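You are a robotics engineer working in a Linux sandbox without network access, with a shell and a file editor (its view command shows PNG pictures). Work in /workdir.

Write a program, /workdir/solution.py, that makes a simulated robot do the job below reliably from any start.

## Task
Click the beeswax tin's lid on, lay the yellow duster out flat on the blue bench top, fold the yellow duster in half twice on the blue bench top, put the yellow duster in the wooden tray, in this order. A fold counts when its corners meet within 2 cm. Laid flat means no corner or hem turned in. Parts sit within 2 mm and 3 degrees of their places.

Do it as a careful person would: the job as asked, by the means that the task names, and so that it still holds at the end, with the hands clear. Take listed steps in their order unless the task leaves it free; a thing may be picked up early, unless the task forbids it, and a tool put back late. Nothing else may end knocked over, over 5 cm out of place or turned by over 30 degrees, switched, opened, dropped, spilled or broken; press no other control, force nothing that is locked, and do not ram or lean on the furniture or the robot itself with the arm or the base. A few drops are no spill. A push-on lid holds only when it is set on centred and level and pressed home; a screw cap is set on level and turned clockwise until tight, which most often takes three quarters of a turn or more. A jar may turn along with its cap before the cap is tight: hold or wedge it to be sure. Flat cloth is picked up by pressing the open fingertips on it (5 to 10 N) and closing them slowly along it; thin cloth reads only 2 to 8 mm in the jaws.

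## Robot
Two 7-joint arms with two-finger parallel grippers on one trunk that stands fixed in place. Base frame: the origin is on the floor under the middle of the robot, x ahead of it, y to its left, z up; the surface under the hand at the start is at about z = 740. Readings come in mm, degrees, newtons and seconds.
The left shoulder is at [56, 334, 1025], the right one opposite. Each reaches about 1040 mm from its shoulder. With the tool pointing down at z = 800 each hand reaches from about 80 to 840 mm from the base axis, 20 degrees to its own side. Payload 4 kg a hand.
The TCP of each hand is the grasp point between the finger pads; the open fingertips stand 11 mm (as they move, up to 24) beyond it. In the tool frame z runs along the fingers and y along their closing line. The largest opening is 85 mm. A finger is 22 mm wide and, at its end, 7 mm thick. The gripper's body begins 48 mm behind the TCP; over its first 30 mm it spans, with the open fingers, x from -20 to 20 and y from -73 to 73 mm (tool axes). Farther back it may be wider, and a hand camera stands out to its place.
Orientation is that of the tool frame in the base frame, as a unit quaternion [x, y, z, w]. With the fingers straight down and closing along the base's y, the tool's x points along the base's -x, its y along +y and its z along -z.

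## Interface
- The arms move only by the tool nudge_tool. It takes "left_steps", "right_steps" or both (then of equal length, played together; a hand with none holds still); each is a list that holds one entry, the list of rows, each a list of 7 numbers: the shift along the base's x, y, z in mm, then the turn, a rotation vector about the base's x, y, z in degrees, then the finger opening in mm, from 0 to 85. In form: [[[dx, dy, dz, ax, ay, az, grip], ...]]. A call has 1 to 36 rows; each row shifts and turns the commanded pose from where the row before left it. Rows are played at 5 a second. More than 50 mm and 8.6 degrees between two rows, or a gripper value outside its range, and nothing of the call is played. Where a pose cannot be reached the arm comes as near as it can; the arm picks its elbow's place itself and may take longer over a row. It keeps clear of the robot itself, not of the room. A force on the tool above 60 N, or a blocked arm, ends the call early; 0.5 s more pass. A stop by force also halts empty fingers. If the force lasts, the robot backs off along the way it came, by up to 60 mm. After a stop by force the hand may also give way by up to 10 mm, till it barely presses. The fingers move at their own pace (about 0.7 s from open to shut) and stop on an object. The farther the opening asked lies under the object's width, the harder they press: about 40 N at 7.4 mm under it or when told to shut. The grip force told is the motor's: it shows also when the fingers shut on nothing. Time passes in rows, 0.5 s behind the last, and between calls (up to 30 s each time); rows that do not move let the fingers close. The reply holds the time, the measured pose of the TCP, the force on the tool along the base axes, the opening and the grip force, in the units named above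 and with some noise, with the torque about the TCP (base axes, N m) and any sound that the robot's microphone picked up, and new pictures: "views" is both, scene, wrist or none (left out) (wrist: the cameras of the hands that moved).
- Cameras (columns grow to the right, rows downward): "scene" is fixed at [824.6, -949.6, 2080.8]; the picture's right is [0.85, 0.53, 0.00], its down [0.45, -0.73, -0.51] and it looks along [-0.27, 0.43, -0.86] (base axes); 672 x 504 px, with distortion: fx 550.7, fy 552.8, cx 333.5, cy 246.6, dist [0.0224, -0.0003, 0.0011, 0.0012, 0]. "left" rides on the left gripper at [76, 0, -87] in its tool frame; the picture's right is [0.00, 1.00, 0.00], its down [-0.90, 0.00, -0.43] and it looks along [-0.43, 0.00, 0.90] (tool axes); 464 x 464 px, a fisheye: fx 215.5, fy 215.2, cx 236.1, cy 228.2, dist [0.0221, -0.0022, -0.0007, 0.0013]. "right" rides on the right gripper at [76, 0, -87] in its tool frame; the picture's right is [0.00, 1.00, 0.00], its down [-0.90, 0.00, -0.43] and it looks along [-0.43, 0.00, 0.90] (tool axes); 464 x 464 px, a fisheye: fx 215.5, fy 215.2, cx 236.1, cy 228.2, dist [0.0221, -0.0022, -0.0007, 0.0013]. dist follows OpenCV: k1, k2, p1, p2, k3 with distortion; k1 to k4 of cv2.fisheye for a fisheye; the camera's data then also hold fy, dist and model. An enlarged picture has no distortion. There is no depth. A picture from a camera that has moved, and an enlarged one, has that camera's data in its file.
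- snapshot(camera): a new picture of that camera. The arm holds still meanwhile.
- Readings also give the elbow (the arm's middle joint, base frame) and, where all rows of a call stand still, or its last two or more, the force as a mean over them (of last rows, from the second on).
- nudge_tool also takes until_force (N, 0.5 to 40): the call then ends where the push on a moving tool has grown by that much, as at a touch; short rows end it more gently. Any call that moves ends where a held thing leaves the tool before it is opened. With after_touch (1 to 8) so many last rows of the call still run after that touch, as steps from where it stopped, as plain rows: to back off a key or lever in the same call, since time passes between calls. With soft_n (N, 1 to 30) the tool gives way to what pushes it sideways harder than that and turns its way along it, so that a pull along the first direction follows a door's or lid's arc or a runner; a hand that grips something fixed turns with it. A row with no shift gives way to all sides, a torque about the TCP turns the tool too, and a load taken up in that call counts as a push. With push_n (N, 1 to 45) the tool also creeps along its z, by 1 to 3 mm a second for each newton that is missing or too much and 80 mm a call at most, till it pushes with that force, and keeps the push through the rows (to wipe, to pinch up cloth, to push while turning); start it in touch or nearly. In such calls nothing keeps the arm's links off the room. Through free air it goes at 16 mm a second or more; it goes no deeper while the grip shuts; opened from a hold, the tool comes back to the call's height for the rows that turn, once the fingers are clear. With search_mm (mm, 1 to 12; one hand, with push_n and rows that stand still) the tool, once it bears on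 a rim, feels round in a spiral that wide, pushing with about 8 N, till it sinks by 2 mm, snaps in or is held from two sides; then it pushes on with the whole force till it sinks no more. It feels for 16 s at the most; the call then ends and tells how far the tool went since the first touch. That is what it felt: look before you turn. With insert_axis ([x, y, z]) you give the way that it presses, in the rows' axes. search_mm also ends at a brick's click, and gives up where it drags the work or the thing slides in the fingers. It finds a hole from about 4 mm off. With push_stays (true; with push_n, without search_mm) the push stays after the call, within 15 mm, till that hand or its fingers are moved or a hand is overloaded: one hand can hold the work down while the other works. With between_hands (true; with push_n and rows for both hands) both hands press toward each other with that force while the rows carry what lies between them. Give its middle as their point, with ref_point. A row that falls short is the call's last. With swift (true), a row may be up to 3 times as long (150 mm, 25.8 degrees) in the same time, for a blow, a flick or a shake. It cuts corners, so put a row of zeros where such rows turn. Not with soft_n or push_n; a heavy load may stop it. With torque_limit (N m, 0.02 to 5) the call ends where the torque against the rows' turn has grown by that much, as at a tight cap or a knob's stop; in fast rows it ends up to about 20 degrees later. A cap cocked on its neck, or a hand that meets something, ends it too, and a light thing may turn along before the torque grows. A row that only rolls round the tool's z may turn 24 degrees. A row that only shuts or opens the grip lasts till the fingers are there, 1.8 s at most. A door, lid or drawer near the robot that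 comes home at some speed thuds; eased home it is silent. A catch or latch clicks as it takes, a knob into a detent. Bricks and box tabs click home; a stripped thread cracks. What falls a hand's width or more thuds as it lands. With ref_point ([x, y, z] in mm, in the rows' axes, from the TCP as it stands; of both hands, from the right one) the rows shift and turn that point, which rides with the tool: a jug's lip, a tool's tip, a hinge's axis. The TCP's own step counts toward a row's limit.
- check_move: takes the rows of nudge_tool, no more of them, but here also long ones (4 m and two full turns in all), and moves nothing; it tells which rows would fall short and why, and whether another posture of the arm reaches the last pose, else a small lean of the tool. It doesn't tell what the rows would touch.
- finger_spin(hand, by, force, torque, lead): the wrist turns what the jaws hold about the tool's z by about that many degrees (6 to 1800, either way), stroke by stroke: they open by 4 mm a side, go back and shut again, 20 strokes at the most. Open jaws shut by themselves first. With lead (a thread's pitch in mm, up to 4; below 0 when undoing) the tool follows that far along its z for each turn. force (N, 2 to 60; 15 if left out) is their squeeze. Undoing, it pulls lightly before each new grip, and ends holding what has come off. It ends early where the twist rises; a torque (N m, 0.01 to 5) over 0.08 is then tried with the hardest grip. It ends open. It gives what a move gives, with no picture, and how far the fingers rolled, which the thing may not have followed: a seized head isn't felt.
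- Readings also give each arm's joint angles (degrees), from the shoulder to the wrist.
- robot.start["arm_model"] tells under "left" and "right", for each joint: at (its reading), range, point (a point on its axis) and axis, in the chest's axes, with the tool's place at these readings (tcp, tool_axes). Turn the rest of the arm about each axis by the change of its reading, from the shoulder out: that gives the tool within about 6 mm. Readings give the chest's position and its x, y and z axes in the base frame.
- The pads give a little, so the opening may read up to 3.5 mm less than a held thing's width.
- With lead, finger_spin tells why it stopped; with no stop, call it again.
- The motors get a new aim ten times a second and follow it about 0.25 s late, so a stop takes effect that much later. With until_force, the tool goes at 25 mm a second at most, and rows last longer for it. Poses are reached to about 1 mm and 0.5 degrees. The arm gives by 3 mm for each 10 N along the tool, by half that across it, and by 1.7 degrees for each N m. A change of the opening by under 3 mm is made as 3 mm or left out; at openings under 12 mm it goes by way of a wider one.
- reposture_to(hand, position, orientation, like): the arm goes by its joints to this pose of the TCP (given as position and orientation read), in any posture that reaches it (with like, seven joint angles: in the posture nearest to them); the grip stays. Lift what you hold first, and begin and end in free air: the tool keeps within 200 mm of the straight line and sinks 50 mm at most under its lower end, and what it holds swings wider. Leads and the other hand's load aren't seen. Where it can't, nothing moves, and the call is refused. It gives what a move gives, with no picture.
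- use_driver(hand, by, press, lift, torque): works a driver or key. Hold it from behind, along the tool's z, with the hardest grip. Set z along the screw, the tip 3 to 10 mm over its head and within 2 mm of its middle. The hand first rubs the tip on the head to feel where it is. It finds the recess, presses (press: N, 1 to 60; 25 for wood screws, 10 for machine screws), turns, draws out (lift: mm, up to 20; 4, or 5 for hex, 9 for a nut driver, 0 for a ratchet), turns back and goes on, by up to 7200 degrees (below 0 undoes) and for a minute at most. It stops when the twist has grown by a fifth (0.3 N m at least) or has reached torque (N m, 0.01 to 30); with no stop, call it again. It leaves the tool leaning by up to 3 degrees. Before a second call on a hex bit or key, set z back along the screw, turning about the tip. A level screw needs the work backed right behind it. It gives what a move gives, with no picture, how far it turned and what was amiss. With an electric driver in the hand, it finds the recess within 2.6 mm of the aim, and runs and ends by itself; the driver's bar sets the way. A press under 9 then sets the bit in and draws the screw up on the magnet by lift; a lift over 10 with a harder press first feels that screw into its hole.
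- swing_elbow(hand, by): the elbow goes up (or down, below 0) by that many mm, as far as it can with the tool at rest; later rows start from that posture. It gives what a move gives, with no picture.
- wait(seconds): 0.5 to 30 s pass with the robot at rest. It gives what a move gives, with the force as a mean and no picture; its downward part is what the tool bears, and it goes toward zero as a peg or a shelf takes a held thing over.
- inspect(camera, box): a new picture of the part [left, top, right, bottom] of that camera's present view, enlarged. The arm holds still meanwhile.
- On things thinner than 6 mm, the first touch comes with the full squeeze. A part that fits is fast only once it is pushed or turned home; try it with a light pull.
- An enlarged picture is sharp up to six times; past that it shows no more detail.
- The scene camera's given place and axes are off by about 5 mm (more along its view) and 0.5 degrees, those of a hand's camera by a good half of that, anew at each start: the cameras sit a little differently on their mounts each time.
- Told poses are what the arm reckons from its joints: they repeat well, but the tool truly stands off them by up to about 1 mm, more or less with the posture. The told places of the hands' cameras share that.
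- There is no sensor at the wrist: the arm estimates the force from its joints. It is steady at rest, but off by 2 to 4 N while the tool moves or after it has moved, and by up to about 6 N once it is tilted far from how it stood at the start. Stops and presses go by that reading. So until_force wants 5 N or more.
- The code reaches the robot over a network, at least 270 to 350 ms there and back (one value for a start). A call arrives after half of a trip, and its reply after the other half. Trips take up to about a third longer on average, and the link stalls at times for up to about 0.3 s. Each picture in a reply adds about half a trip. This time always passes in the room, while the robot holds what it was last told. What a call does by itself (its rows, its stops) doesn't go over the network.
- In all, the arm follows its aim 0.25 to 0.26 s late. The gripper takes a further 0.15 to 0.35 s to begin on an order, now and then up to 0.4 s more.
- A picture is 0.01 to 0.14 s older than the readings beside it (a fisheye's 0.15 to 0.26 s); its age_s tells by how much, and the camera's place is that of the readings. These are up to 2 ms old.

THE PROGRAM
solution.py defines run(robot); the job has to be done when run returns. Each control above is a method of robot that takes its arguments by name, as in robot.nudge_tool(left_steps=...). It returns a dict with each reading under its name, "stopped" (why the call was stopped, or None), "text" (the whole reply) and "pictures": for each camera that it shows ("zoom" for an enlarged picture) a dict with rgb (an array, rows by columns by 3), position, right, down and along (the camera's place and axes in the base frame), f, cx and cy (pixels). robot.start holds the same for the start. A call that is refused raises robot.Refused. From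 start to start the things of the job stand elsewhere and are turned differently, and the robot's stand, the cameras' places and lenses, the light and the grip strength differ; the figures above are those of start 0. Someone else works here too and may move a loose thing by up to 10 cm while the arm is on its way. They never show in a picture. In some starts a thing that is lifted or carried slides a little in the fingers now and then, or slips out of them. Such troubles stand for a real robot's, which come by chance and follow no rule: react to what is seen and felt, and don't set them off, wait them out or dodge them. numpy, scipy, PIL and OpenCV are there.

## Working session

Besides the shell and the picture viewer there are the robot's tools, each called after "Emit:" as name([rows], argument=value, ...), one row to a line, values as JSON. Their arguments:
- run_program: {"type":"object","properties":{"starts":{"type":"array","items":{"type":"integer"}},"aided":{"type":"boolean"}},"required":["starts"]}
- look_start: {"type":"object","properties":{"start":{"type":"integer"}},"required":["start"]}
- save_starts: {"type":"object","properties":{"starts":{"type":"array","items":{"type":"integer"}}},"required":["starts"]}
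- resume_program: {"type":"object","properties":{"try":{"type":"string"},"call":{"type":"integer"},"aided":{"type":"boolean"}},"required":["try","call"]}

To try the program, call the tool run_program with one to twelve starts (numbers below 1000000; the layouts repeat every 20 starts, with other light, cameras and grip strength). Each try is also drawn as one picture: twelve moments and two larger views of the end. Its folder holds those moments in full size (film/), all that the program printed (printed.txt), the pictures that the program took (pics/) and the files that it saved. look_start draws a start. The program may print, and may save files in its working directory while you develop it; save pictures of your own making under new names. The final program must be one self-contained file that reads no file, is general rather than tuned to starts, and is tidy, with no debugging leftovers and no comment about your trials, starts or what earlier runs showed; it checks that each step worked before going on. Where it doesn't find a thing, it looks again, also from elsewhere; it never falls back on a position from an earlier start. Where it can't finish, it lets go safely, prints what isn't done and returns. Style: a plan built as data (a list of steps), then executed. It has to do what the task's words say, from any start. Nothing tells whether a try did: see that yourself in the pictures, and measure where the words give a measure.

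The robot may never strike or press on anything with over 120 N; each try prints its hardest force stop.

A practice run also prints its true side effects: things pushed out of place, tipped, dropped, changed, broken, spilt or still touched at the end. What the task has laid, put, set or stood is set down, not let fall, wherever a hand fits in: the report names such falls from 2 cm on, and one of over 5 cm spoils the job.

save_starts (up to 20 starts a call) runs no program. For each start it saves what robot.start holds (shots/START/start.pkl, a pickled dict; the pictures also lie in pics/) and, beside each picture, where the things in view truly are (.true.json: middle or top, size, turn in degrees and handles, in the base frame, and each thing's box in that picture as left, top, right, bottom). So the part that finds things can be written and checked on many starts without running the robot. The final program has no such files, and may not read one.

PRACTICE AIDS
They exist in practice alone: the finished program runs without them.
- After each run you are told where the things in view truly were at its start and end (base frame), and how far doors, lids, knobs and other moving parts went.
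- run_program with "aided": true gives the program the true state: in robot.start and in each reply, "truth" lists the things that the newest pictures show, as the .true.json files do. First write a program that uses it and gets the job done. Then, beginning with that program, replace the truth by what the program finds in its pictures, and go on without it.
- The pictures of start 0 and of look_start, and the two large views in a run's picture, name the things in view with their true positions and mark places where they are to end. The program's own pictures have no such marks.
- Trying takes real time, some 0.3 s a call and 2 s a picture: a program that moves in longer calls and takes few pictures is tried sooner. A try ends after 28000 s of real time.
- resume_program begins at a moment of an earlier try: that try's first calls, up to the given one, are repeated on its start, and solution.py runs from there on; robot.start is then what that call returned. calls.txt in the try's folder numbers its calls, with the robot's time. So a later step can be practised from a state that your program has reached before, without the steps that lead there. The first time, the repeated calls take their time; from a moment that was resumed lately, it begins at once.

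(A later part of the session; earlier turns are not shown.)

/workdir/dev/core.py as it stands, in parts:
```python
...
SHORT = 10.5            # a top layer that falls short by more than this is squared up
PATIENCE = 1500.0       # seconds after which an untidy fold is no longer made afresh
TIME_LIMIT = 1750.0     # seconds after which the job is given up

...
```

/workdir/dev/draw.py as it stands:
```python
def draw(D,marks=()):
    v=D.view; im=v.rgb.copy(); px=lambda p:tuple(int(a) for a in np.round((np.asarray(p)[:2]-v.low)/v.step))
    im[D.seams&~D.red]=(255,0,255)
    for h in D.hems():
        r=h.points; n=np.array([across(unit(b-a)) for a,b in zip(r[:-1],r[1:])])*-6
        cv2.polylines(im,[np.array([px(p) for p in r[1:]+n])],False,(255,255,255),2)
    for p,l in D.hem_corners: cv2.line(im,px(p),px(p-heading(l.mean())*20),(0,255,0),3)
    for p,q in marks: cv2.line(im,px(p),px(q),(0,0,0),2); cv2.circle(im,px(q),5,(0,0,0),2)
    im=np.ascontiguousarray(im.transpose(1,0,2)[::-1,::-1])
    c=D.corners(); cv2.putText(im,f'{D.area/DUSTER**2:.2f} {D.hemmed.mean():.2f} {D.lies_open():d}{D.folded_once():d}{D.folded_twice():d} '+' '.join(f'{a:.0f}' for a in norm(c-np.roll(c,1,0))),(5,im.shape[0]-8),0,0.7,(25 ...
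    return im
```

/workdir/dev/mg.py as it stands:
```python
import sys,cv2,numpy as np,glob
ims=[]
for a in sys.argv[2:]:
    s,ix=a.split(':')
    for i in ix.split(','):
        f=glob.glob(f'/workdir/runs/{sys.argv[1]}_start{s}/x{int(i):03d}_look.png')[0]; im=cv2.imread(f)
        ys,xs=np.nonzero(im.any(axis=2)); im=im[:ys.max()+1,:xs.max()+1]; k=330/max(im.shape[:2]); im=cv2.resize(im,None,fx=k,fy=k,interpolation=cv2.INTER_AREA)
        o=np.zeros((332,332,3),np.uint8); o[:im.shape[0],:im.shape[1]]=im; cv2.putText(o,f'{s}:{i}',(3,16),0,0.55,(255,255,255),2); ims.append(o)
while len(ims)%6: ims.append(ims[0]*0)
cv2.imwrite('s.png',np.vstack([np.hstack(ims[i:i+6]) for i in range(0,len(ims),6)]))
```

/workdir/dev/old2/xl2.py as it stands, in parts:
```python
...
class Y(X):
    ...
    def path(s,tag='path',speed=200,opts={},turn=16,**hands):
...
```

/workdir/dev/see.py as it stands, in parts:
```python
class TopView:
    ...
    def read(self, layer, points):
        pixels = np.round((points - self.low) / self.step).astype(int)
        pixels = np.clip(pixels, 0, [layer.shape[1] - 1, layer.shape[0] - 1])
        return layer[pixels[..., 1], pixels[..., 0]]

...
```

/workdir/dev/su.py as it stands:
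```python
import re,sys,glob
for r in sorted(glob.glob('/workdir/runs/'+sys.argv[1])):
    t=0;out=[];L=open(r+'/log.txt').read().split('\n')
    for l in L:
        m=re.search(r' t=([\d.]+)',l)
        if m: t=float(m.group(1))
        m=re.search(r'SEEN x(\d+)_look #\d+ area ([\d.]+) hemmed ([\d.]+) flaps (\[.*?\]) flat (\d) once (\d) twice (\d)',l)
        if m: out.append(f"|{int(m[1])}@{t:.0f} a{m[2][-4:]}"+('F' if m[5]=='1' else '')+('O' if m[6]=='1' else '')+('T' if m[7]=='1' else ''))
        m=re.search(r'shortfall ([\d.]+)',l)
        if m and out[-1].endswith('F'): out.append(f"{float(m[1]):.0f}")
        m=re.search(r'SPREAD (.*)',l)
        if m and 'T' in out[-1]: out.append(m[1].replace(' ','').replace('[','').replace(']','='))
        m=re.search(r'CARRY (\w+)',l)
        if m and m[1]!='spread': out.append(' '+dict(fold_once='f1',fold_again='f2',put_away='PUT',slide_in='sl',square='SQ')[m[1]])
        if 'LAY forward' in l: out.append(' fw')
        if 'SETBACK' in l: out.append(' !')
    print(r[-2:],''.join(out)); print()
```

View /workdir/dev/s.png

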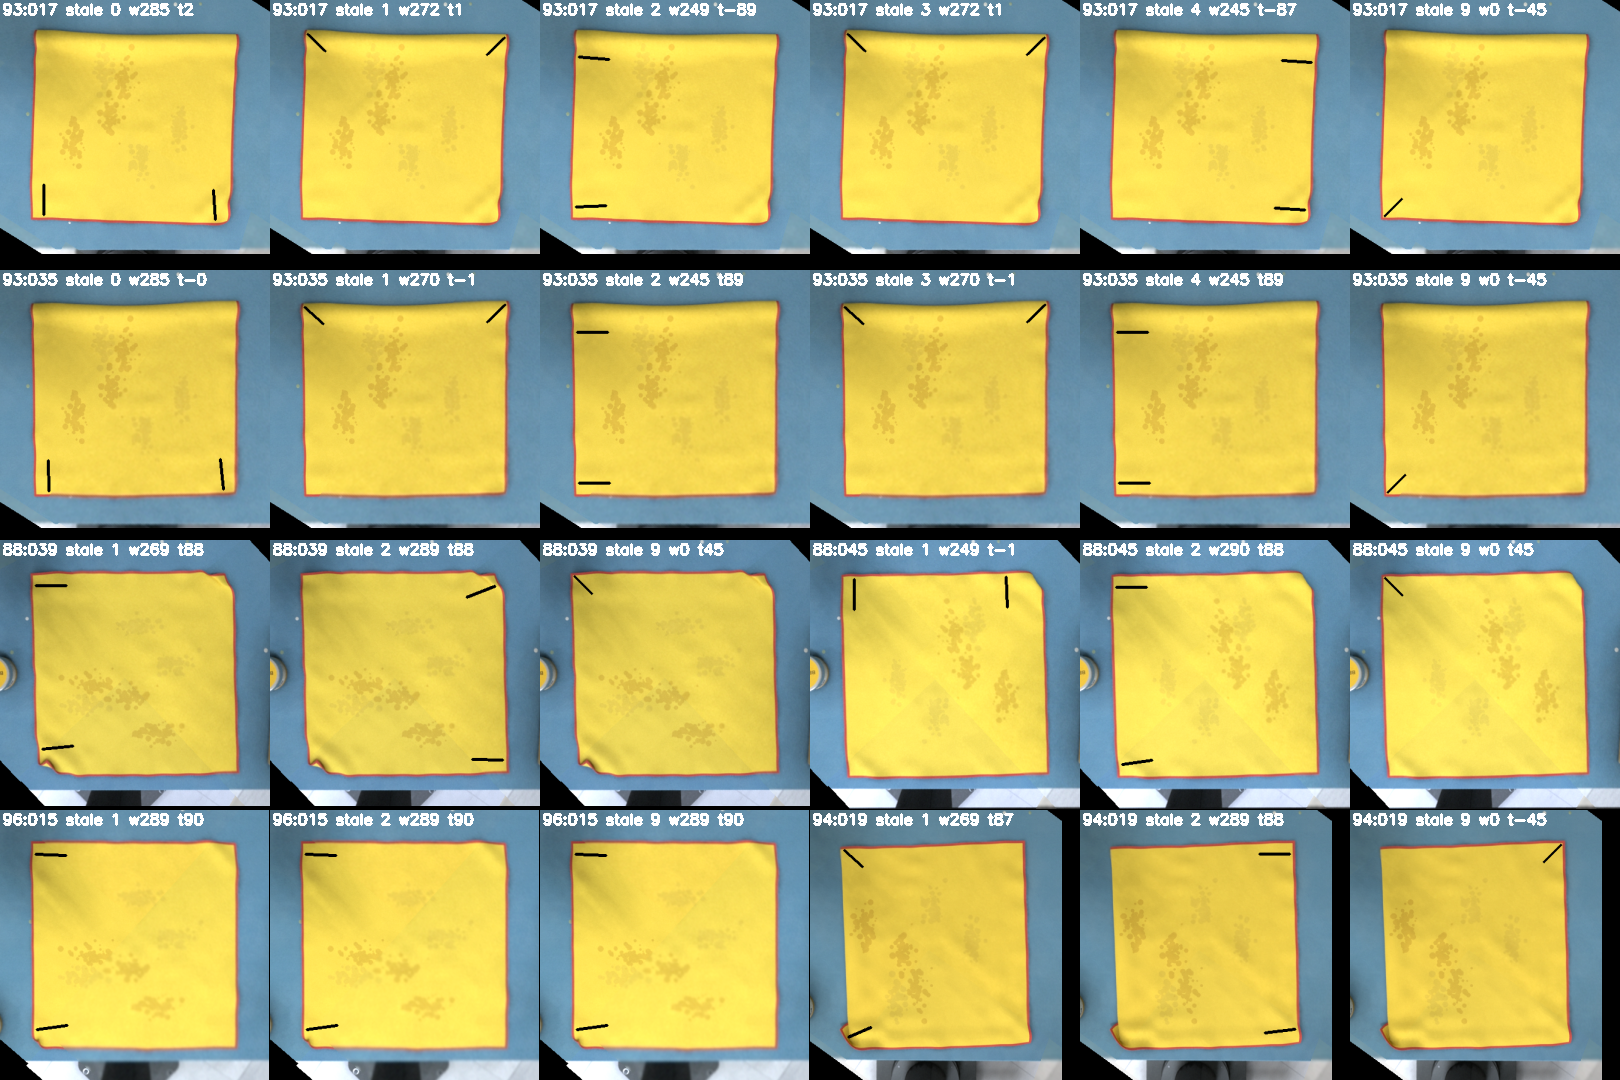

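```bash
cd /workdir/dev; python3 - <<'E'
import ast,re
src=open('/workdir/solution.py').read(); t=ast.parse(src)
names=set()
for n in ast.walk(t):
    if isinstance(n,(ast.FunctionDef,ast.ClassDef)): names.add(n.name)
    if isinstance(n,ast.Name) and isinstance(n.ctx,ast.Store): names.add(n.id)
    if isinstance(n,ast.Attribute) and isinstance(n.ctx,ast.Store): names.add(n.attr)
    if isinstance(n,ast.alias): names.add(n.name)
print('unused',[n for n in names if len(re.findall(r'\b'+re.escape(n)+r'\b',src))<2])
E
sed -i 's/^PATIENCE = 1500.0 /PATIENCE = 720.0  /; s/^TIME_LIMIT = 1750.0 /TIME_LIMIT = 800.0  /' core.py; grep -n "^PATIENCE\|^TIME_LIMIT" core.py; mkdir -p old13; cp core.py see.py plan.py job.py old13/; ./mk.sh core.py see.py plan.py job.py draw.py dbg.py; cd /tmp; python3 -c "
import sys; sys.path.insert(0,'/workdir'); import solution; print('ok')"
```

```text
unused ['numpy']
45:PATIENCE = 720.0        # seconds after which an untidy fold is no longer made afresh
46:TIME_LIMIT = 800.0      # seconds after which the job is given up
ok
```

Emit:
run_program(starts=[100,101,102,103,104,105,106,107,108,109,110,111], aided=false)

```text
start 100: the program ran to its end; ended at 811 s after 466 calls; force stops 0; side effects: none; picture: runs/056_start100/film.png
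truly, at the start (base frame, mm): beeswax tin middle [400.0, 65.0, 754.0], turned -149.0 degrees; beeswax lid middle [342.0, 334.0, 745.0], turned -174.0 degrees; yellow duster middle [342.0, -72.0, 762.0], its own corners [[388.0, -55.0, 741.0], [457.0, -100.0, 750.0], [348.0, -43.0, 794.0], [301.0, -15.0, 741.0]], 21% lying open; blue bench top top [528.0, -60.0, 740.0], turned -90.0 degrees; duster tray top [391.0, -471.0, 745.0], turned -87.0 degrees; pink t-shirt middle [698.0, 375.0, 776.0], its own corners (two of the hem, then the upper outer ends) [[628.0, 373.0, 746.0], [689.0, 374.0, 746.0], [728.0, 279.0, 745.0], [641.0, 456.0, 749.0]], the middle of its top edge [783.0, 377.0, 747.0], 19% lying open; wash basket middle [693.0, 370.0, 777.0], turned -90.0 degrees
truly, at the end (base frame, mm): beeswax tin middle [403.0, 63.0, 754.0], turned -147.0 degrees; beeswax lid middle [403.0, 63.0, 764.0], turned 62.0 degrees; yellow duster middle [428.0, -156.0, 742.0], its own corners [[351.0, 14.0, 741.0], [354.0, -316.0, 750.0], [351.0, -320.0, 754.0], [352.0, 6.0, 743.0]], 52% lying open; blue bench top top [528.0, -60.0, 740.0], turned -90.0 degrees; duster tray top [391.0, -471.0, 745.0], turned -87.0 degrees; wooden tray middle [391.0, -471.0, 755.0], turned -87.0 degrees; folded pink t-shirt middle [655.0, -485.0, 771.0], turned -89.0 degrees; folded pink t-shirt middle [665.0, -481.0, 750.0], turned -91.0 degrees; pink t-shirt middle [698.0, 375.0, 776.0], its own corners (two of the hem, then the upper outer ends) [[628.0, 373.0, 746.0], [689.0, 374.0, 746.0], [728.0, 279.0, 745.0], [641.0, 456.0, 749.0]], the middle of its top edge [783.0, 377.0, 747.0], 19% lying open; wash basket middle [693.0, 370.0, 777.0], turned -90.0 degrees
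Not done: fold the duster in half again; put the duster in the tray; square the duster's corners

start 101: the program ran to its end; ended at 400 s after 209 calls; force stops 0; side effects: none; picture: runs/056_start101/film.png
truly, at the start (base frame, mm): beeswax tin middle [406.0, 381.0, 754.0], turned -22.0 degrees; beeswax lid middle [425.0, 507.0, 745.0], turned -43.0 degrees; yellow duster middle [431.0, -94.0, 761.0], its own corners [[470.0, -41.0, 741.0], [548.0, -124.0, 747.0], [393.0, -53.0, 784.0], [352.0, -20.0, 741.0]], 22% lying open; blue bench top top [628.0, -10.0, 740.0], turned -90.0 degrees; duster tray top [483.0, -326.0, 745.0], turned -95.0 degrees
truly, at the end (base frame, mm): beeswax tin middle [409.0, 381.0, 754.0], turned -21.0 degrees; beeswax lid middle [409.0, 381.0, 764.0], turned -60.0 degrees; yellow duster middle [485.0, -334.0, 752.0], its own corners [[575.0, -269.0, 750.0], [571.0, -268.0, 748.0], [572.0, -267.0, 747.0], [569.0, -266.0, 746.0]], 24% lying open; blue bench top top [628.0, -10.0, 740.0], turned -90.0 degrees; duster tray top [483.0, -326.0, 745.0], turned -95.0 degrees; wooden tray middle [483.0, -326.0, 755.0], turned -95.0 degrees
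Done.

start 102: the program ran to its end; ended at 848 s after 441 calls; force stops 0; side effects: none; picture: runs/056_start102/film.png
truly, at the start (base frame, mm): beeswax tin middle [595.0, 121.0, 754.0], turned 83.0 degrees; beeswax lid middle [478.0, 414.0, 745.0], turned -96.0 degrees; yellow duster middle [505.0, -71.0, 763.0], its own corners [[553.0, -32.0, 741.0], [623.0, -86.0, 752.0], [476.0, -38.0, 794.0], [430.0, 15.0, 741.0]], 21% lying open; blue bench top top [678.0, -60.0, 740.0], turned -90.0 degrees; duster tray top [531.0, -470.0, 745.0], turned -96.0 degrees
truly, at the end (base frame, mm): beeswax tin middle [599.0, 120.0, 754.0], turned 83.0 degrees; beeswax lid middle [599.0, 120.0, 764.0], turned -134.0 degrees; yellow duster middle [513.0, -124.0, 742.0], its own corners [[436.0, 42.0, 750.0], [435.0, 40.0, 748.0], [436.0, -296.0, 741.0], [444.0, -285.0, 752.0]], 51% lying open; blue bench top top [678.0, -60.0, 740.0], turned -90.0 degrees; duster tray top [531.0, -470.0, 745.0], turned -96.0 degrees; wooden tray middle [531.0, -470.0, 755.0], turned -96.0 degrees
Not done: fold the duster in half again; put the duster in the tray; square the duster's corners

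start 103: the program ran to its end; ended at 809 s after 419 calls; force stops 0; side effects: none; picture: runs/056_start103/film.png
truly, at the start (base frame, mm): beeswax tin middle [380.0, 350.0, 754.0], turned -36.0 degrees; beeswax lid middle [357.0, 452.0, 745.0], turned -20.0 degrees; yellow duster middle [407.0, -17.0, 760.0], its own corners [[459.0, 17.0, 741.0], [531.0, -26.0, 748.0], [340.0, 8.0, 783.0], [308.0, 40.0, 741.0]], 22% lying open; blue bench top top [578.0, -10.0, 740.0], turned -90.0 degrees; duster tray top [427.0, -437.0, 745.0], turned -91.0 degrees; pink t-shirt middle [748.0, 425.0, 776.0], its own corners (two of the hem, then the upper outer ends) [[678.0, 423.0, 746.0], [739.0, 424.0, 746.0], [778.0, 329.0, 745.0], [691.0, 506.0, 749.0]], the middle of its top edge [833.0, 427.0, 747.0], 19% lying open; wash basket middle [743.0, 420.0, 777.0], turned -90.0 degrees
truly, at the end (base frame, mm): beeswax tin middle [382.0, 351.0, 754.0], turned -37.0 degrees; beeswax lid middle [382.0, 351.0, 764.0], turned -39.0 degrees; yellow duster middle [429.0, -403.0, 751.0], its own corners [[511.0, -338.0, 759.0], [506.0, -324.0, 754.0], [516.0, -339.0, 751.0], [513.0, -340.0, 758.0]], 26% lying open; blue bench top top [578.0, -10.0, 740.0], turned -90.0 degrees; duster tray top [427.0, -437.0, 745.0], turned -91.0 degrees; wooden tray middle [427.0, -437.0, 755.0], turned -91.0 degrees; folded pink t-shirt middle [705.0, -435.0, 771.0], turned -89.0 degrees; folded pink t-shirt middle [715.0, -431.0, 750.0], turned -91.0 degrees; pink t-shirt middle [748.0, 425.0, 776.0], its own corners (two of the hem, then the upper outer ends) [[678.0, 423.0, 746.0], [739.0, 424.0, 746.0], [778.0, 329.0, 745.0], [691.0, 506.0, 749.0]], the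 middle of its top edge [833.0, 427.0, 747.0], 19% lying open
Done.

start 104: the program ran to its end; ended at 825 s after 431 calls; force stops 0; side effects: none; picture: runs/056_start104/film.png
truly, at the start (base frame, mm): beeswax tin middle [323.0, 221.0, 754.0], turned -9.0 degrees; beeswax lid middle [322.0, 316.0, 745.0], turned -171.0 degrees; yellow duster middle [310.0, -59.0, 762.0], its own corners [[353.0, -1.0, 741.0], [420.0, -91.0, 743.0], [278.0, -15.0, 786.0], [219.0, 17.0, 756.0]], 21% lying open; blue bench top top [528.0, -60.0, 740.0], turned -90.0 degrees; duster tray top [388.0, -473.0, 745.0], turned -96.0 degrees; pink t-shirt middle [698.0, 375.0, 776.0], its own corners (two of the hem, then the upper outer ends) [[628.0, 373.0, 746.0], [689.0, 374.0, 746.0], [728.0, 279.0, 745.0], [641.0, 456.0, 749.0]], the middle of its top edge [783.0, 377.0, 747.0], 19% lying open; wash basket middle [693.0, 370.0, 777.0], turned -90.0 degrees
truly, at the end (base frame, mm): beeswax tin middle [324.0, 219.0, 754.0], turned -9.0 degrees; beeswax lid middle [324.0, 219.0, 764.0], turned 168.0 degrees; yellow duster middle [339.0, -42.0, 735.0], its own corners [[223.0, 126.0, 689.0], [218.0, -201.0, 680.0], [494.0, -210.0, 750.0], [502.0, 116.0, 741.0]], 87% lying open; blue bench top top [528.0, -60.0, 740.0], turned -90.0 degrees; duster tray top [388.0, -473.0, 745.0], turned -96.0 degrees; wooden tray middle [388.0, -473.0, 755.0], turned -96.0 degrees; folded pink t-shirt middle [655.0, -485.0, 771.0], turned -89.0 degrees; folded pink t-shirt middle [665.0, -481.0, 750.0], turned -91.0 degrees; pink t-shirt middle [698.0, 375.0, 776.0], its own corners (two of the hem, then the upper outer ends) [[628.0, 373.0, 746.0], [689.0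, 374.0, 746.0], [728.0, 279.0, 745.0], [641.0, 456.0, 749.0]], the middle of its top edge [783.0, 377.0, 747.0], 19% lying open; wash basket middle [693.0, 370.0, 777.0], turned -90.0 degrees
Not done: lay the duster out flat; fold the duster in half; fold the duster in half again; put the duster in the tray; square the duster's corners

start 105: the program ran to its end; ended at 824 s after 473 calls; force stops 0; side effects: none; picture: runs/056_start105/film.png
truly, at the start (base frame, mm): beeswax tin middle [448.0, 374.0, 754.0], turned 67.0 degrees; beeswax lid middle [430.0, 583.0, 745.0], turned 178.0 degrees; yellow duster middle [398.0, -13.0, 760.0], its own corners [[438.0, 36.0, 741.0], [511.0, -43.0, 741.0], [371.0, 24.0, 782.0], [320.0, 69.0, 710.0]], 22% lying open; blue bench top top [628.0, 40.0, 740.0], turned -90.0 degrees; duster tray top [489.0, -358.0, 745.0], turned -94.0 degrees; pink t-shirt middle [798.0, 476.0, 776.0], its own corners (two of the hem, then the upper outer ends) [[728.0, 473.0, 746.0], [789.0, 474.0, 746.0], [828.0, 379.0, 745.0], [741.0, 556.0, 749.0]], the middle of its top edge [883.0, 477.0, 747.0], 19% lying open
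truly, at the end (base frame, mm): beeswax tin middle [449.0, 373.0, 754.0], turned 67.0 degrees; beeswax lid middle [449.0, 373.0, 764.0], turned 146.0 degrees; yellow duster middle [463.0, 42.0, 745.0], its own corners [[380.0, 121.0, 751.0], [384.0, 118.0, 748.0], [392.0, 119.0, 743.0], [413.0, 114.0, 755.0]], 27% lying open; blue bench top top [628.0, 40.0, 740.0], turned -90.0 degrees; duster tray top [489.0, -358.0, 745.0], turned -94.0 degrees; wooden tray middle [489.0, -358.0, 755.0], turned -94.0 degrees
Not done: put the duster in the tray; square the duster's corners

start 106: the program ran to its end; ended at 837 s after 470 calls; force stops 0; side effects: none; picture: runs/056_start106/film.png
truly, at the start (base frame, mm): beeswax tin middle [473.0, 363.0, 754.0], turned -121.0 degrees; beeswax lid middle [441.0, 494.0, 745.0], turned 70.0 degrees; yellow duster middle [495.0, -76.0, 761.0], its own corners [[550.0, -58.0, 741.0], [607.0, -109.0, 741.0], [477.0, -41.0, 789.0], [414.0, 11.0, 741.0]], 23% lying open; blue bench top top [678.0, -10.0, 740.0], turned -90.0 degrees; duster tray top [523.0, -404.0, 745.0], turned -95.0 degrees; pink t-shirt middle [848.0, 425.0, 776.0], its own corners (two of the hem, then the upper outer ends) [[778.0, 423.0, 746.0], [839.0, 424.0, 746.0], [878.0, 329.0, 745.0], [791.0, 506.0, 749.0]], the middle of its top edge [933.0, 427.0, 747.0], 19% lying open; wash basket middle [843.0, 420.0, 777.0], turned -90.0 degrees
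truly, at the end (base frame, mm): beeswax tin middle [477.0, 363.0, 754.0], turned -121.0 degrees; beeswax lid middle [477.0, 363.0, 764.0], turned 61.0 degrees; yellow duster middle [700.0, -51.0, 747.0], its own corners [[751.0, -201.0, 758.0], [752.0, -211.0, 751.0], [524.0, 14.0, 741.0], [770.0, 117.0, 753.0]], 54% lying open; blue bench top top [678.0, -10.0, 740.0], turned -90.0 degrees; duster tray top [523.0, -404.0, 745.0], turned -95.0 degrees; wooden tray middle [523.0, -404.0, 755.0], turned -95.0 degrees
Not done: lay the duster out flat; fold the duster in half; fold the duster in half again; put the duster in the tray; square the duster's corners

start 107: the program ran to its end; ended at 501 s after 271 calls; force stops 0; side effects: none; picture: runs/056_start107/film.png
truly, at the start (base frame, mm): beeswax tin middle [493.0, 283.0, 754.0], turned -9.0 degrees; beeswax lid middle [410.0, 443.0, 745.0], turned 58.0 degrees; yellow duster middle [425.0, -65.0, 759.0], its own corners [[462.0, -9.0, 741.0], [544.0, -85.0, 741.0], [397.0, -26.0, 789.0], [397.0, 21.0, 741.0]], 22% lying open; blue bench top top [628.0, -10.0, 740.0], turned -90.0 degrees; duster tray top [492.0, -460.0, 745.0], turned -91.0 degrees
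truly, at the end (base frame, mm): beeswax tin middle [494.0, 283.0, 754.0], turned -9.0 degrees; beeswax lid middle [494.0, 283.0, 764.0], turned 27.0 degrees; yellow duster middle [488.0, -424.0, 750.0], its own corners [[568.0, -346.0, 746.0], [566.0, -346.0, 747.0], [573.0, -347.0, 747.0], [568.0, -356.0, 750.0]], 25% lying open; blue bench top top [628.0, -10.0, 740.0], turned -90.0 degrees; duster tray top [492.0, -460.0, 745.0], turned -91.0 degrees; wooden tray middle [492.0, -460.0, 755.0], turned -91.0 degrees
click the tin's lid on: the tin or its lid is not where it was seen
lay the duster out flat: the pinch did not take the cloth well
Done.

start 108: the program ran to its end; ended at 841 s after 443 calls; force stops 0; side effects: none; picture: runs/056_start108/film.png
truly, at the start (base frame, mm): beeswax tin middle [420.0, 159.0, 754.0], turned -163.0 degrees; beeswax lid middle [379.0, 302.0, 745.0], turned 162.0 degrees; yellow duster middle [337.0, -4.0, 761.0], its own corners [[374.0, 42.0, 741.0], [456.0, -34.0, 750.0], [317.0, 27.0, 785.0], [254.0, 99.0, 741.0]], 22% lying open; blue bench top top [528.0, -10.0, 740.0], turned -90.0 degrees; duster tray top [380.0, -414.0, 745.0], turned -94.0 degrees; pink t-shirt middle [698.0, 426.0, 776.0], its own corners (two of the hem, then the upper outer ends) [[628.0, 423.0, 746.0], [689.0, 424.0, 746.0], [728.0, 329.0, 745.0], [641.0, 506.0, 749.0]], the middle of its top edge [783.0, 427.0, 747.0], 19% lying open; wash basket middle [693.0, 420.0, 777.0], turned -90.0 degrees
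truly, at the end (base frame, mm): beeswax tin middle [422.0, 158.0, 754.0], turned -163.0 degrees; beeswax lid middle [422.0, 158.0, 764.0], turned 93.0 degrees; yellow duster middle [618.0, -58.0, 752.0], its own corners [[472.0, -124.0, 744.0], [638.0, -238.0, 742.0], [666.0, 89.0, 744.0], [649.0, 90.0, 753.0]], 35% lying open; blue bench top top [528.0, -10.0, 740.0], turned -90.0 degrees; duster tray top [380.0, -414.0, 745.0], turned -94.0 degrees; wooden tray middle [380.0, -414.0, 755.0], turned -94.0 degrees; folded pink t-shirt middle [655.0, -434.0, 771.0], turned -89.0 degrees; folded pink t-shirt middle [665.0, -430.0, 750.0], turned -91.0 degrees; pink t-shirt middle [698.0, 426.0, 776.0], its own corners (two of the hem, then the upper outer ends) [[628.0, 423.0, 746.0], [689.0, 424.0, 746.0], [728.0, 329.0, 745.0], [641.0, 506.0, 749.0]], the middle of its top edge [783.0, 427.0, 747.0], 19% lying open; wash basket middle [693.0, 420.0, 777.0], turned -90.0 degrees
Not done: lay the duster out flat; fold the duster in half; fold the duster in half again; put the duster in the tray; square the duster's corners

start 109: the program ran to its end; ended at 822 s after 449 calls; force stops 0; side effects: none; picture: runs/056_start109/film.png
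truly, at the start (base frame, mm): beeswax tin middle [446.0, 88.0, 754.0], turned -104.0 degrees; beeswax lid middle [411.0, 249.0, 745.0], turned -35.0 degrees; yellow duster middle [440.0, -221.0, 761.0], its own corners [[475.0, -160.0, 741.0], [557.0, -253.0, 744.0], [412.0, -189.0, 799.0], [359.0, -136.0, 741.0]], 21% lying open; blue bench top top [628.0, -160.0, 740.0], turned -90.0 degrees; duster tray top [476.0, -575.0, 745.0], turned -84.0 degrees; pink t-shirt middle [798.0, 275.0, 776.0], its own corners (two of the hem, then the upper outer ends) [[728.0, 273.0, 746.0], [789.0, 274.0, 746.0], [828.0, 179.0, 745.0], [741.0, 356.0, 749.0]], the middle of its top edge [883.0, 277.0, 747.0], 19% lying open; wash basket middle [793.0, 270.0, 777.0], turned -90.0 degrees
truly, at the end (base frame, mm): beeswax tin middle [448.0, 88.0, 754.0], turned -104.0 degrees; beeswax lid middle [448.0, 88.0, 764.0], turned -45.0 degrees; yellow duster middle [425.0, -187.0, 733.0], its own corners [[511.0, -298.0, 741.0], [565.0, -32.0, 755.0], [323.0, -40.0, 659.0], [322.0, -299.0, 676.0]], 70% lying open; blue bench top top [628.0, -160.0, 740.0], turned -90.0 degrees; duster tray top [476.0, -575.0, 745.0], turned -84.0 degrees; wooden tray middle [476.0, -575.0, 755.0], turned -84.0 degrees
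click the tin's lid on: the tin or its lid is not where it was seen
lay the duster out flat: the pinch did not take the cloth well
lay the duster out flat: the pinch did not take the cloth well
Not done: lay the duster out flat; fold the duster in half; fold the duster in half again; put the duster in the tray; square the duster's corners

start 110: the program ran to its end; ended at 832 s after 439 calls; force stops 0; side effects: none; picture: runs/056_start110/film.png
truly, at the start (base frame, mm): beeswax tin middle [370.0, 455.0, 754.0], turned 32.0 degrees; beeswax lid middle [380.0, 320.0, 745.0], turned 149.0 degrees; yellow duster middle [387.0, -122.0, 763.0], its own corners [[420.0, -77.0, 741.0], [500.0, -141.0, 741.0], [359.0, -86.0, 790.0], [350.0, -51.0, 741.0]], 21% lying open; blue bench top top [578.0, -60.0, 740.0], turned -90.0 degrees; duster tray top [414.0, -450.0, 745.0], turned -90.0 degrees; pink t-shirt middle [748.0, 375.0, 776.0], its own corners (two of the hem, then the upper outer ends) [[678.0, 373.0, 746.0], [739.0, 374.0, 746.0], [778.0, 279.0, 745.0], [691.0, 456.0, 749.0]], the middle of its top edge [833.0, 377.0, 747.0], 19% lying open; wash basket middle [743.0, 370.0, 777.0], turned -90.0 degrees
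truly, at the end (base frame, mm): beeswax tin middle [372.0, 455.0, 754.0], turned 32.0 degrees; beeswax lid middle [372.0, 455.0, 764.0], turned 174.0 degrees; yellow duster middle [625.0, 271.0, 795.0], its own corners [[597.0, 354.0, 743.0], [653.0, 193.0, 741.0], [631.0, 198.0, 741.0], [710.0, 330.0, 771.0]], 18% lying open; blue bench top top [578.0, -60.0, 740.0], turned -90.0 degrees; duster tray top [414.0, -450.0, 745.0], turned -90.0 degrees; wooden tray middle [414.0, -450.0, 755.0], turned -90.0 degrees; folded pink t-shirt middle [705.0, -485.0, 771.0], turned -89.0 degrees; folded pink t-shirt middle [715.0, -481.0, 750.0], turned -91.0 degrees
Not done: lay the duster out flat; fold the duster in half; fold the duster in half again; put the duster in the tray; square the duster's corners

start 111: the program ran to its end; ended at 835 s after 405 calls; force stops 0; side effects: none; picture: runs/056_start111/film.png
truly, at the start (base frame, mm): beeswax tin middle [466.0, 39.0, 754.0], turned -71.0 degrees; beeswax lid middle [320.0, 204.0, 745.0], turned -135.0 degrees; yellow duster middle [312.0, -114.0, 760.0], its own corners [[363.0, -78.0, 741.0], [432.0, -148.0, 741.0], [239.0, -83.0, 774.0], [212.0, -52.0, 710.0]], 22% lying open; blue bench top top [528.0, -110.0, 740.0], turned -90.0 degrees; duster tray top [384.0, -520.0, 745.0], turned -85.0 degrees; pink t-shirt middle [698.0, 326.0, 776.0], its own corners (two of the hem, then the upper outer ends) [[628.0, 323.0, 746.0], [689.0, 324.0, 746.0], [728.0, 229.0, 745.0], [641.0, 406.0, 749.0]], the middle of its top edge [783.0, 327.0, 747.0], 19% lying open; wash basket middle [693.0, 320.0, 777.0], turned -90.0 degrees
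truly, at the end (base frame, mm): beeswax tin middle [466.0, 41.0, 754.0], turned -70.0 degrees; beeswax lid middle [466.0, 41.0, 764.0], turned 125.0 degrees; yellow duster middle [336.0, -178.0, 734.0], its own corners [[225.0, -344.0, 675.0], [227.0, -24.0, 686.0], [497.0, -12.0, 741.0], [494.0, -338.0, 741.0]], 84% lying open; blue bench top top [528.0, -110.0, 740.0], turned -90.0 degrees; duster tray top [384.0, -520.0, 745.0], turned -85.0 degrees; wooden tray middle [384.0, -520.0, 755.0], turned -85.0 degrees; folded pink t-shirt middle [655.0, -534.0, 771.0], turned -89.0 degrees; folded pink t-shirt middle [665.0, -530.0, 750.0], turned -91.0 degrees; pink t-shirt middle [698.0, 326.0, 776.0], its own corners (two of the hem, then the upper outer ends) [[628.0, 323.0, 746.0], [689.0, 324.0, 746.0], [728.0, 229.0, 745.0], [641.0, 406.0, 749.0]], the middle of its top edge [783.0, 327.0, 747.0], 19% lying open; wash basket middle [693.0, 320.0, 777.0], turned -90.0 degrees
Not done: lay the duster out flat; fold the duster in half; fold the duster in half again; put the duster in the tray; square the duster's corners
```

```bash
cd /workdir/dev; sed -i 's/^PATIENCE = 720.0  /PATIENCE = 4400.0 /; s/^TIME_LIMIT = 800.0  /TIME_LIMIT = 5000.0 /' core.py; grep -n "^PATIENCE\|^TIME_LIMIT" core.py; ./mk.sh core.py see.py plan.py job.py; python3 su.py '056_start*'; sed -i "s/for pat in (.*):/for pat in ('056_start*',):/" t60.py; python3 t60.py; python3 mg.py 056 110:14,15,16,17,18,19,20,21,22 103:19,20,21 >/dev/null 2>&1; ls /workdir/runs/056_start110/ | grep look.png | tail -1; ls /workdir/runs/056_start103/ | grep look.png | tail -1
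```

```text
45:PATIENCE = 4400.0       # seconds after which an untidy fold is no longer made afresh
46:TIME_LIMIT = 5000.0     # seconds after which the job is given up
00 |1@77 a0.23|2@112 a0.52|3@151 a0.68 fw|4@201 a0.71 sl|5@219 a0.90 fw|6@256 a0.80 sl|7@274 a1.06F11 f1|8@312 a0.54O f2|9@346 a0.28T(2,8),(14,16)=21|10@380 a0.69|11@425 a0.79 fw|12@469 a0.86 sl|13@488 a1.05F35 fw|14@525 a0.84 sl|15@542 a1.06 fw|16@578 a0.88 sl|17@597 a1.07F33 fw|18@630 a0.85 sl|19@648 a1.06F32 fw|20@693 a0.85 sl|21@712 a1.07F27 fw|22@749 a0.80 sl|23@767 a1.06F21 f1|24@803 a0.53O

01 |1@78 a0.24|2@112 a0.55|3@166 a0.53|4@205 a0.97 fw|5@242 a0.85 sl|6@263 a1.06F16 f1|7@301 a0.53O f2|8@355 a0.27T(0,7),(1,5)=7 PUT|9@397 a0.25T(1,10),(1,-3)=11

02 |1@80 a0.22|2@111 a0.46|3@153 a0.73 fw|4@196 a0.81 sl|5@215 a1.05F16 f1|6@271 a0.53O f2|7@306 a0.27T(4,7),(7,13)=16|8@338 a0.30|9@374 a0.34|10@420 a0.34|11@461 a0.51|12@502 a0.44|13@544 a0.62|14@586 a0.62|15@626 a0.69|16@674 a0.88 fw|17@715 a0.83 sl|18@735 a1.05 fw|19@773 a0.78 sl|20@793 a1.05F23 f1|21@841 a0.53O

03 |1@77 a0.23|2@112 a0.38|3@146 a0.47|4@189 a0.67|5@238 a0.76 fw|6@278 a0.85 sl|7@297 a1.04F11 f1|8@335 a0.52O f2|9@385 a0.26T(1,7),(6,1)=8 PUT|10@416 a0.25T(2,17),(7,-13)=22|11@461 a0.33|12@494 a0.37|13@551 a0.88 fw|14@589 a0.84 sl|15@609 a1.04F19 fw|16@646 a0.80 sl|17@667 a1.04F17 f1|18@702 a0.52O f2|19@746 a0.27T(1,5),(1,6)=5 PUT|20@777 a0.26T(3,10),(17,5)=20|21@791 a0.26T(3,10),(17,5)=20 SQ|22@806 a0.27T(2,8),(10,3)=13

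04 |1@79 a0.23|2@113 a0.42|3@155 a0.86 fw|4@192 a0.86 sl|5@212 a1.04F12 f1|6@247 a0.53|7@296 a0.39|8@333 a0.38|9@370 a0.63|10@414 a0.94 fw|11@455 a0.87 sl|12@475 a1.05F11 f1|13@511 a0.53|14@553 a0.93 fw|15@590 a0.87 sl|16@609 a1.05F14 f1|17@647 a0.52O f2|18@692 a0.26T(1,7),(13,6)=14|19@725 a0.42|20@784 a0.69 fw|21@818 a0.87

05 |1@77 a0.23|2@111 a0.42|3@158 a0.82 fw|4@193 a0.85 sl|5@211 a1.07F21 fw|6@253 a0.79 sl|7@272 a1.08F11 f1|8@309 a0.54O f2|9@348 a0.30T(3,29),(25,24)=50|10@378 a0.34|11@423 a0.54|12@464 a0.87 fw|13@498 a0.85 sl|14@516 a1.07F34 fw|15@550 a0.86 sl|16@567 a1.07F24 fw|17@605 a0.85 sl|18@622 a1.08F27 fw|19@665 a0.82 sl|20@685 a1.08F28 fw|21@727 a0.87 sl|22@745 a1.07F29 f1|23@783 a0.54O f2|24@819 a0.28T(1,12),(15,13)=20

06 |1@76 a0.25|2@109 a0.44|3@149 a0.86 fw|4@187 a0.88 sl|5@206 a1.09F14 f1|6@245 a0.55O f2|7@286 a0.29T(21,28),(4,9)=40|8@320 a0.28T(11,15),(2,9)=21|9@354 a0.59|10@389 a0.80 fw|11@428 a0.85 sl|12@447 a1.08F33 fw|13@486 a0.87 sl|14@505 a1.09F38 fw|15@552 a0.82 sl|16@572 a1.09F40 fw|17@609 a0.85 sl|18@629 a1.09F46 fw|19@670 a0.83 sl|20@690 a1.09F43 fw|21@727 a0.87 sl|22@754 a1.09F39 f1|23@792 a0.54|24@830 a0.59

07  !|1@87 a0.23|2@119 a0.30 !|3@150 a0.29|4@185 a0.54|5@217 a0.40|6@255 a0.67|7@302 a0.94 fw|8@345 a0.83 sl|9@364 a1.04F13 f1|10@398 a0.52O f2|11@435 a0.26T(4,9),(8,0)=12 PUT|12@468 a0.27T(5,11),(16,5)=20|13@482 a0.27T(5,11),(16,5)=20 SQ|14@497 a0.27T(5,12),(7,-1)=16

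08 |1@82 a0.23|2@114 a0.36|3@152 a0.64|4@204 a0.68 fw|5@243 a0.82 sl|6@262 a0.97 fw|7@299 a0.81 sl|8@317 a1.07F10 f1|9@355 a0.53O f2|10@393 a0.28T(0,6),(5,13)=16|11@424 a0.35|12@458 a0.38|13@500 a0.45|14@552 a0.61|15@596 a0.69 fw|16@633 a0.89 sl|17@652 a1.06F21 fw|18@689 a0.80 sl|19@709 a1.07F12 f1|20@745 a0.57|21@784 a0.55|22@834 a0.37

09  !|1@95 a0.23|2@128 a0.39|3@167 a0.46|4@201 a0.42|5@245 a0.68|6@288 a0.66 !|7@311 a0.64 !|8@337 a0.63|9@390 a0.83 fw|10@425 a0.85 sl|11@444 a1.06F24 fw|12@482 a0.85 sl|13@500 a1.07F18 f1|14@539 a0.54O f2|15@579 a0.30|16@615 a0.29T(5,6),(21,22)=29|17@650 a0.42|18@687 a0.33|19@728 a0.72|20@771 a0.72 fw|21@814 a0.71

10 |1@77 a0.22|2@113 a0.39|3@153 a0.81 fw|4@197 a0.86 sl|5@216 a1.05F22 fw|6@251 a0.85 sl|7@269 a1.05F14 f1|8@304 a0.53O f2|9@345 a0.28T(1,28),(15,14)=42|10@377 a0.33|11@409 a0.43|12@455 a0.45|13@502 a0.41|14@547 a0.49|15@586 a0.93 fw|16@622 a0.85 sl|17@640 a1.05F10 f1|18@679 a0.53O f2|19@717 a0.27T(8,14),(14,21)=32|20@750 a0.39|21@793 a0.31|22@828 a0.23

11 |1@78 a0.23|2@112 a0.30|3@148 a0.68|4@196 a0.58|5@249 a0.85 fw|6@288 a0.79 sl|7@308 a0.99 fw|8@341 a0.79 sl|9@360 a1.07F9 f1|10@396 a0.54O f2|11@445 a0.27T(0,11),(3,11)=17|12@480 a0.28|13@513 a0.38|14@564 a0.47|15@618 a0.46|16@672 a0.47|17@724 a0.70|18@774 a0.80 fw|19@828 a0.85

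56_:00:009 n1 turn -90 g3.2 3.6        pre [166 168 334 343] T1 X( 14, 16) Y+(  2,  8) =21
56_:01:008 n1 turn -90 g4.0 3.6        pre [167 168 335 338] T1 X(  1,  5) Y+(  0,  7) =7
56_:02:007 n1 turn -91 g3.6 3.6        pre [163 163 336 337] T1 X(  7, 13) Y+(  4,  8) =16
56_:03:009 n1 turn -90 g7.6 6.7        pre [162 164 333 338] T1 X(  6,  1) Y+(  1,  7) =8
56_:03:019 n2 turn -90 g3.6 3.6        pre [164 167 334 335] T1 X(  1,  6) Y+(  1,  5) =5
56_:04:018 n1 turn -89 g4.3 5.9        pre [164 166 335 338] T1 X( 13,  7) Y+(  1,  7) =14
56_:05:009 n1 turn -90 g4.0 3.1        pre [167 167 338 342] T1 X( 25, 24) Y+(  3, 29) =50
56_:05:024 n2 turn -91 g4.4 4.4        pre [162 170 338 339] T1 X( 15, 13) Y+(  2, 12) =20
56_:06:007 n1 turn -90 g4.5 9.5        pre [166 169 342 342] T1 X(  4, 10) Y+( 22, 29) =40
56_:07:011 n1 turn -90 g4.4 4.0        pre [165 166 334 335] T1 X(  8,  0) Y+(  4,  9) =12
56_:08:010 n1 turn -89 g3.7 3.7        pre [167 169 338 338] T1 X(  5, 13) Y+(  1,  7) =16
56_:09:015 n1 turn -90 g3.1 3.1        pre [165 167 338 339] T0 X( 23, 32) Y+( 15, 18) =49
56_:10:009 n1 turn -91 g4.3 6.9        pre [166 168 335 339] T1 X( 15, 14) Y+(  1, 28) =42
56_:10:019 n2 turn -90 g3.6 6.0        pre [165 166 333 337] T1 X( 14, 21) Y+(  8, 14) =32
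56_:11:011 n1 turn -90 g3.5 8.2        pre [167 169 339 342] T1 X(  3, 11) Y+(  0, 11) =17
x022_look.png
x022_look.png
```

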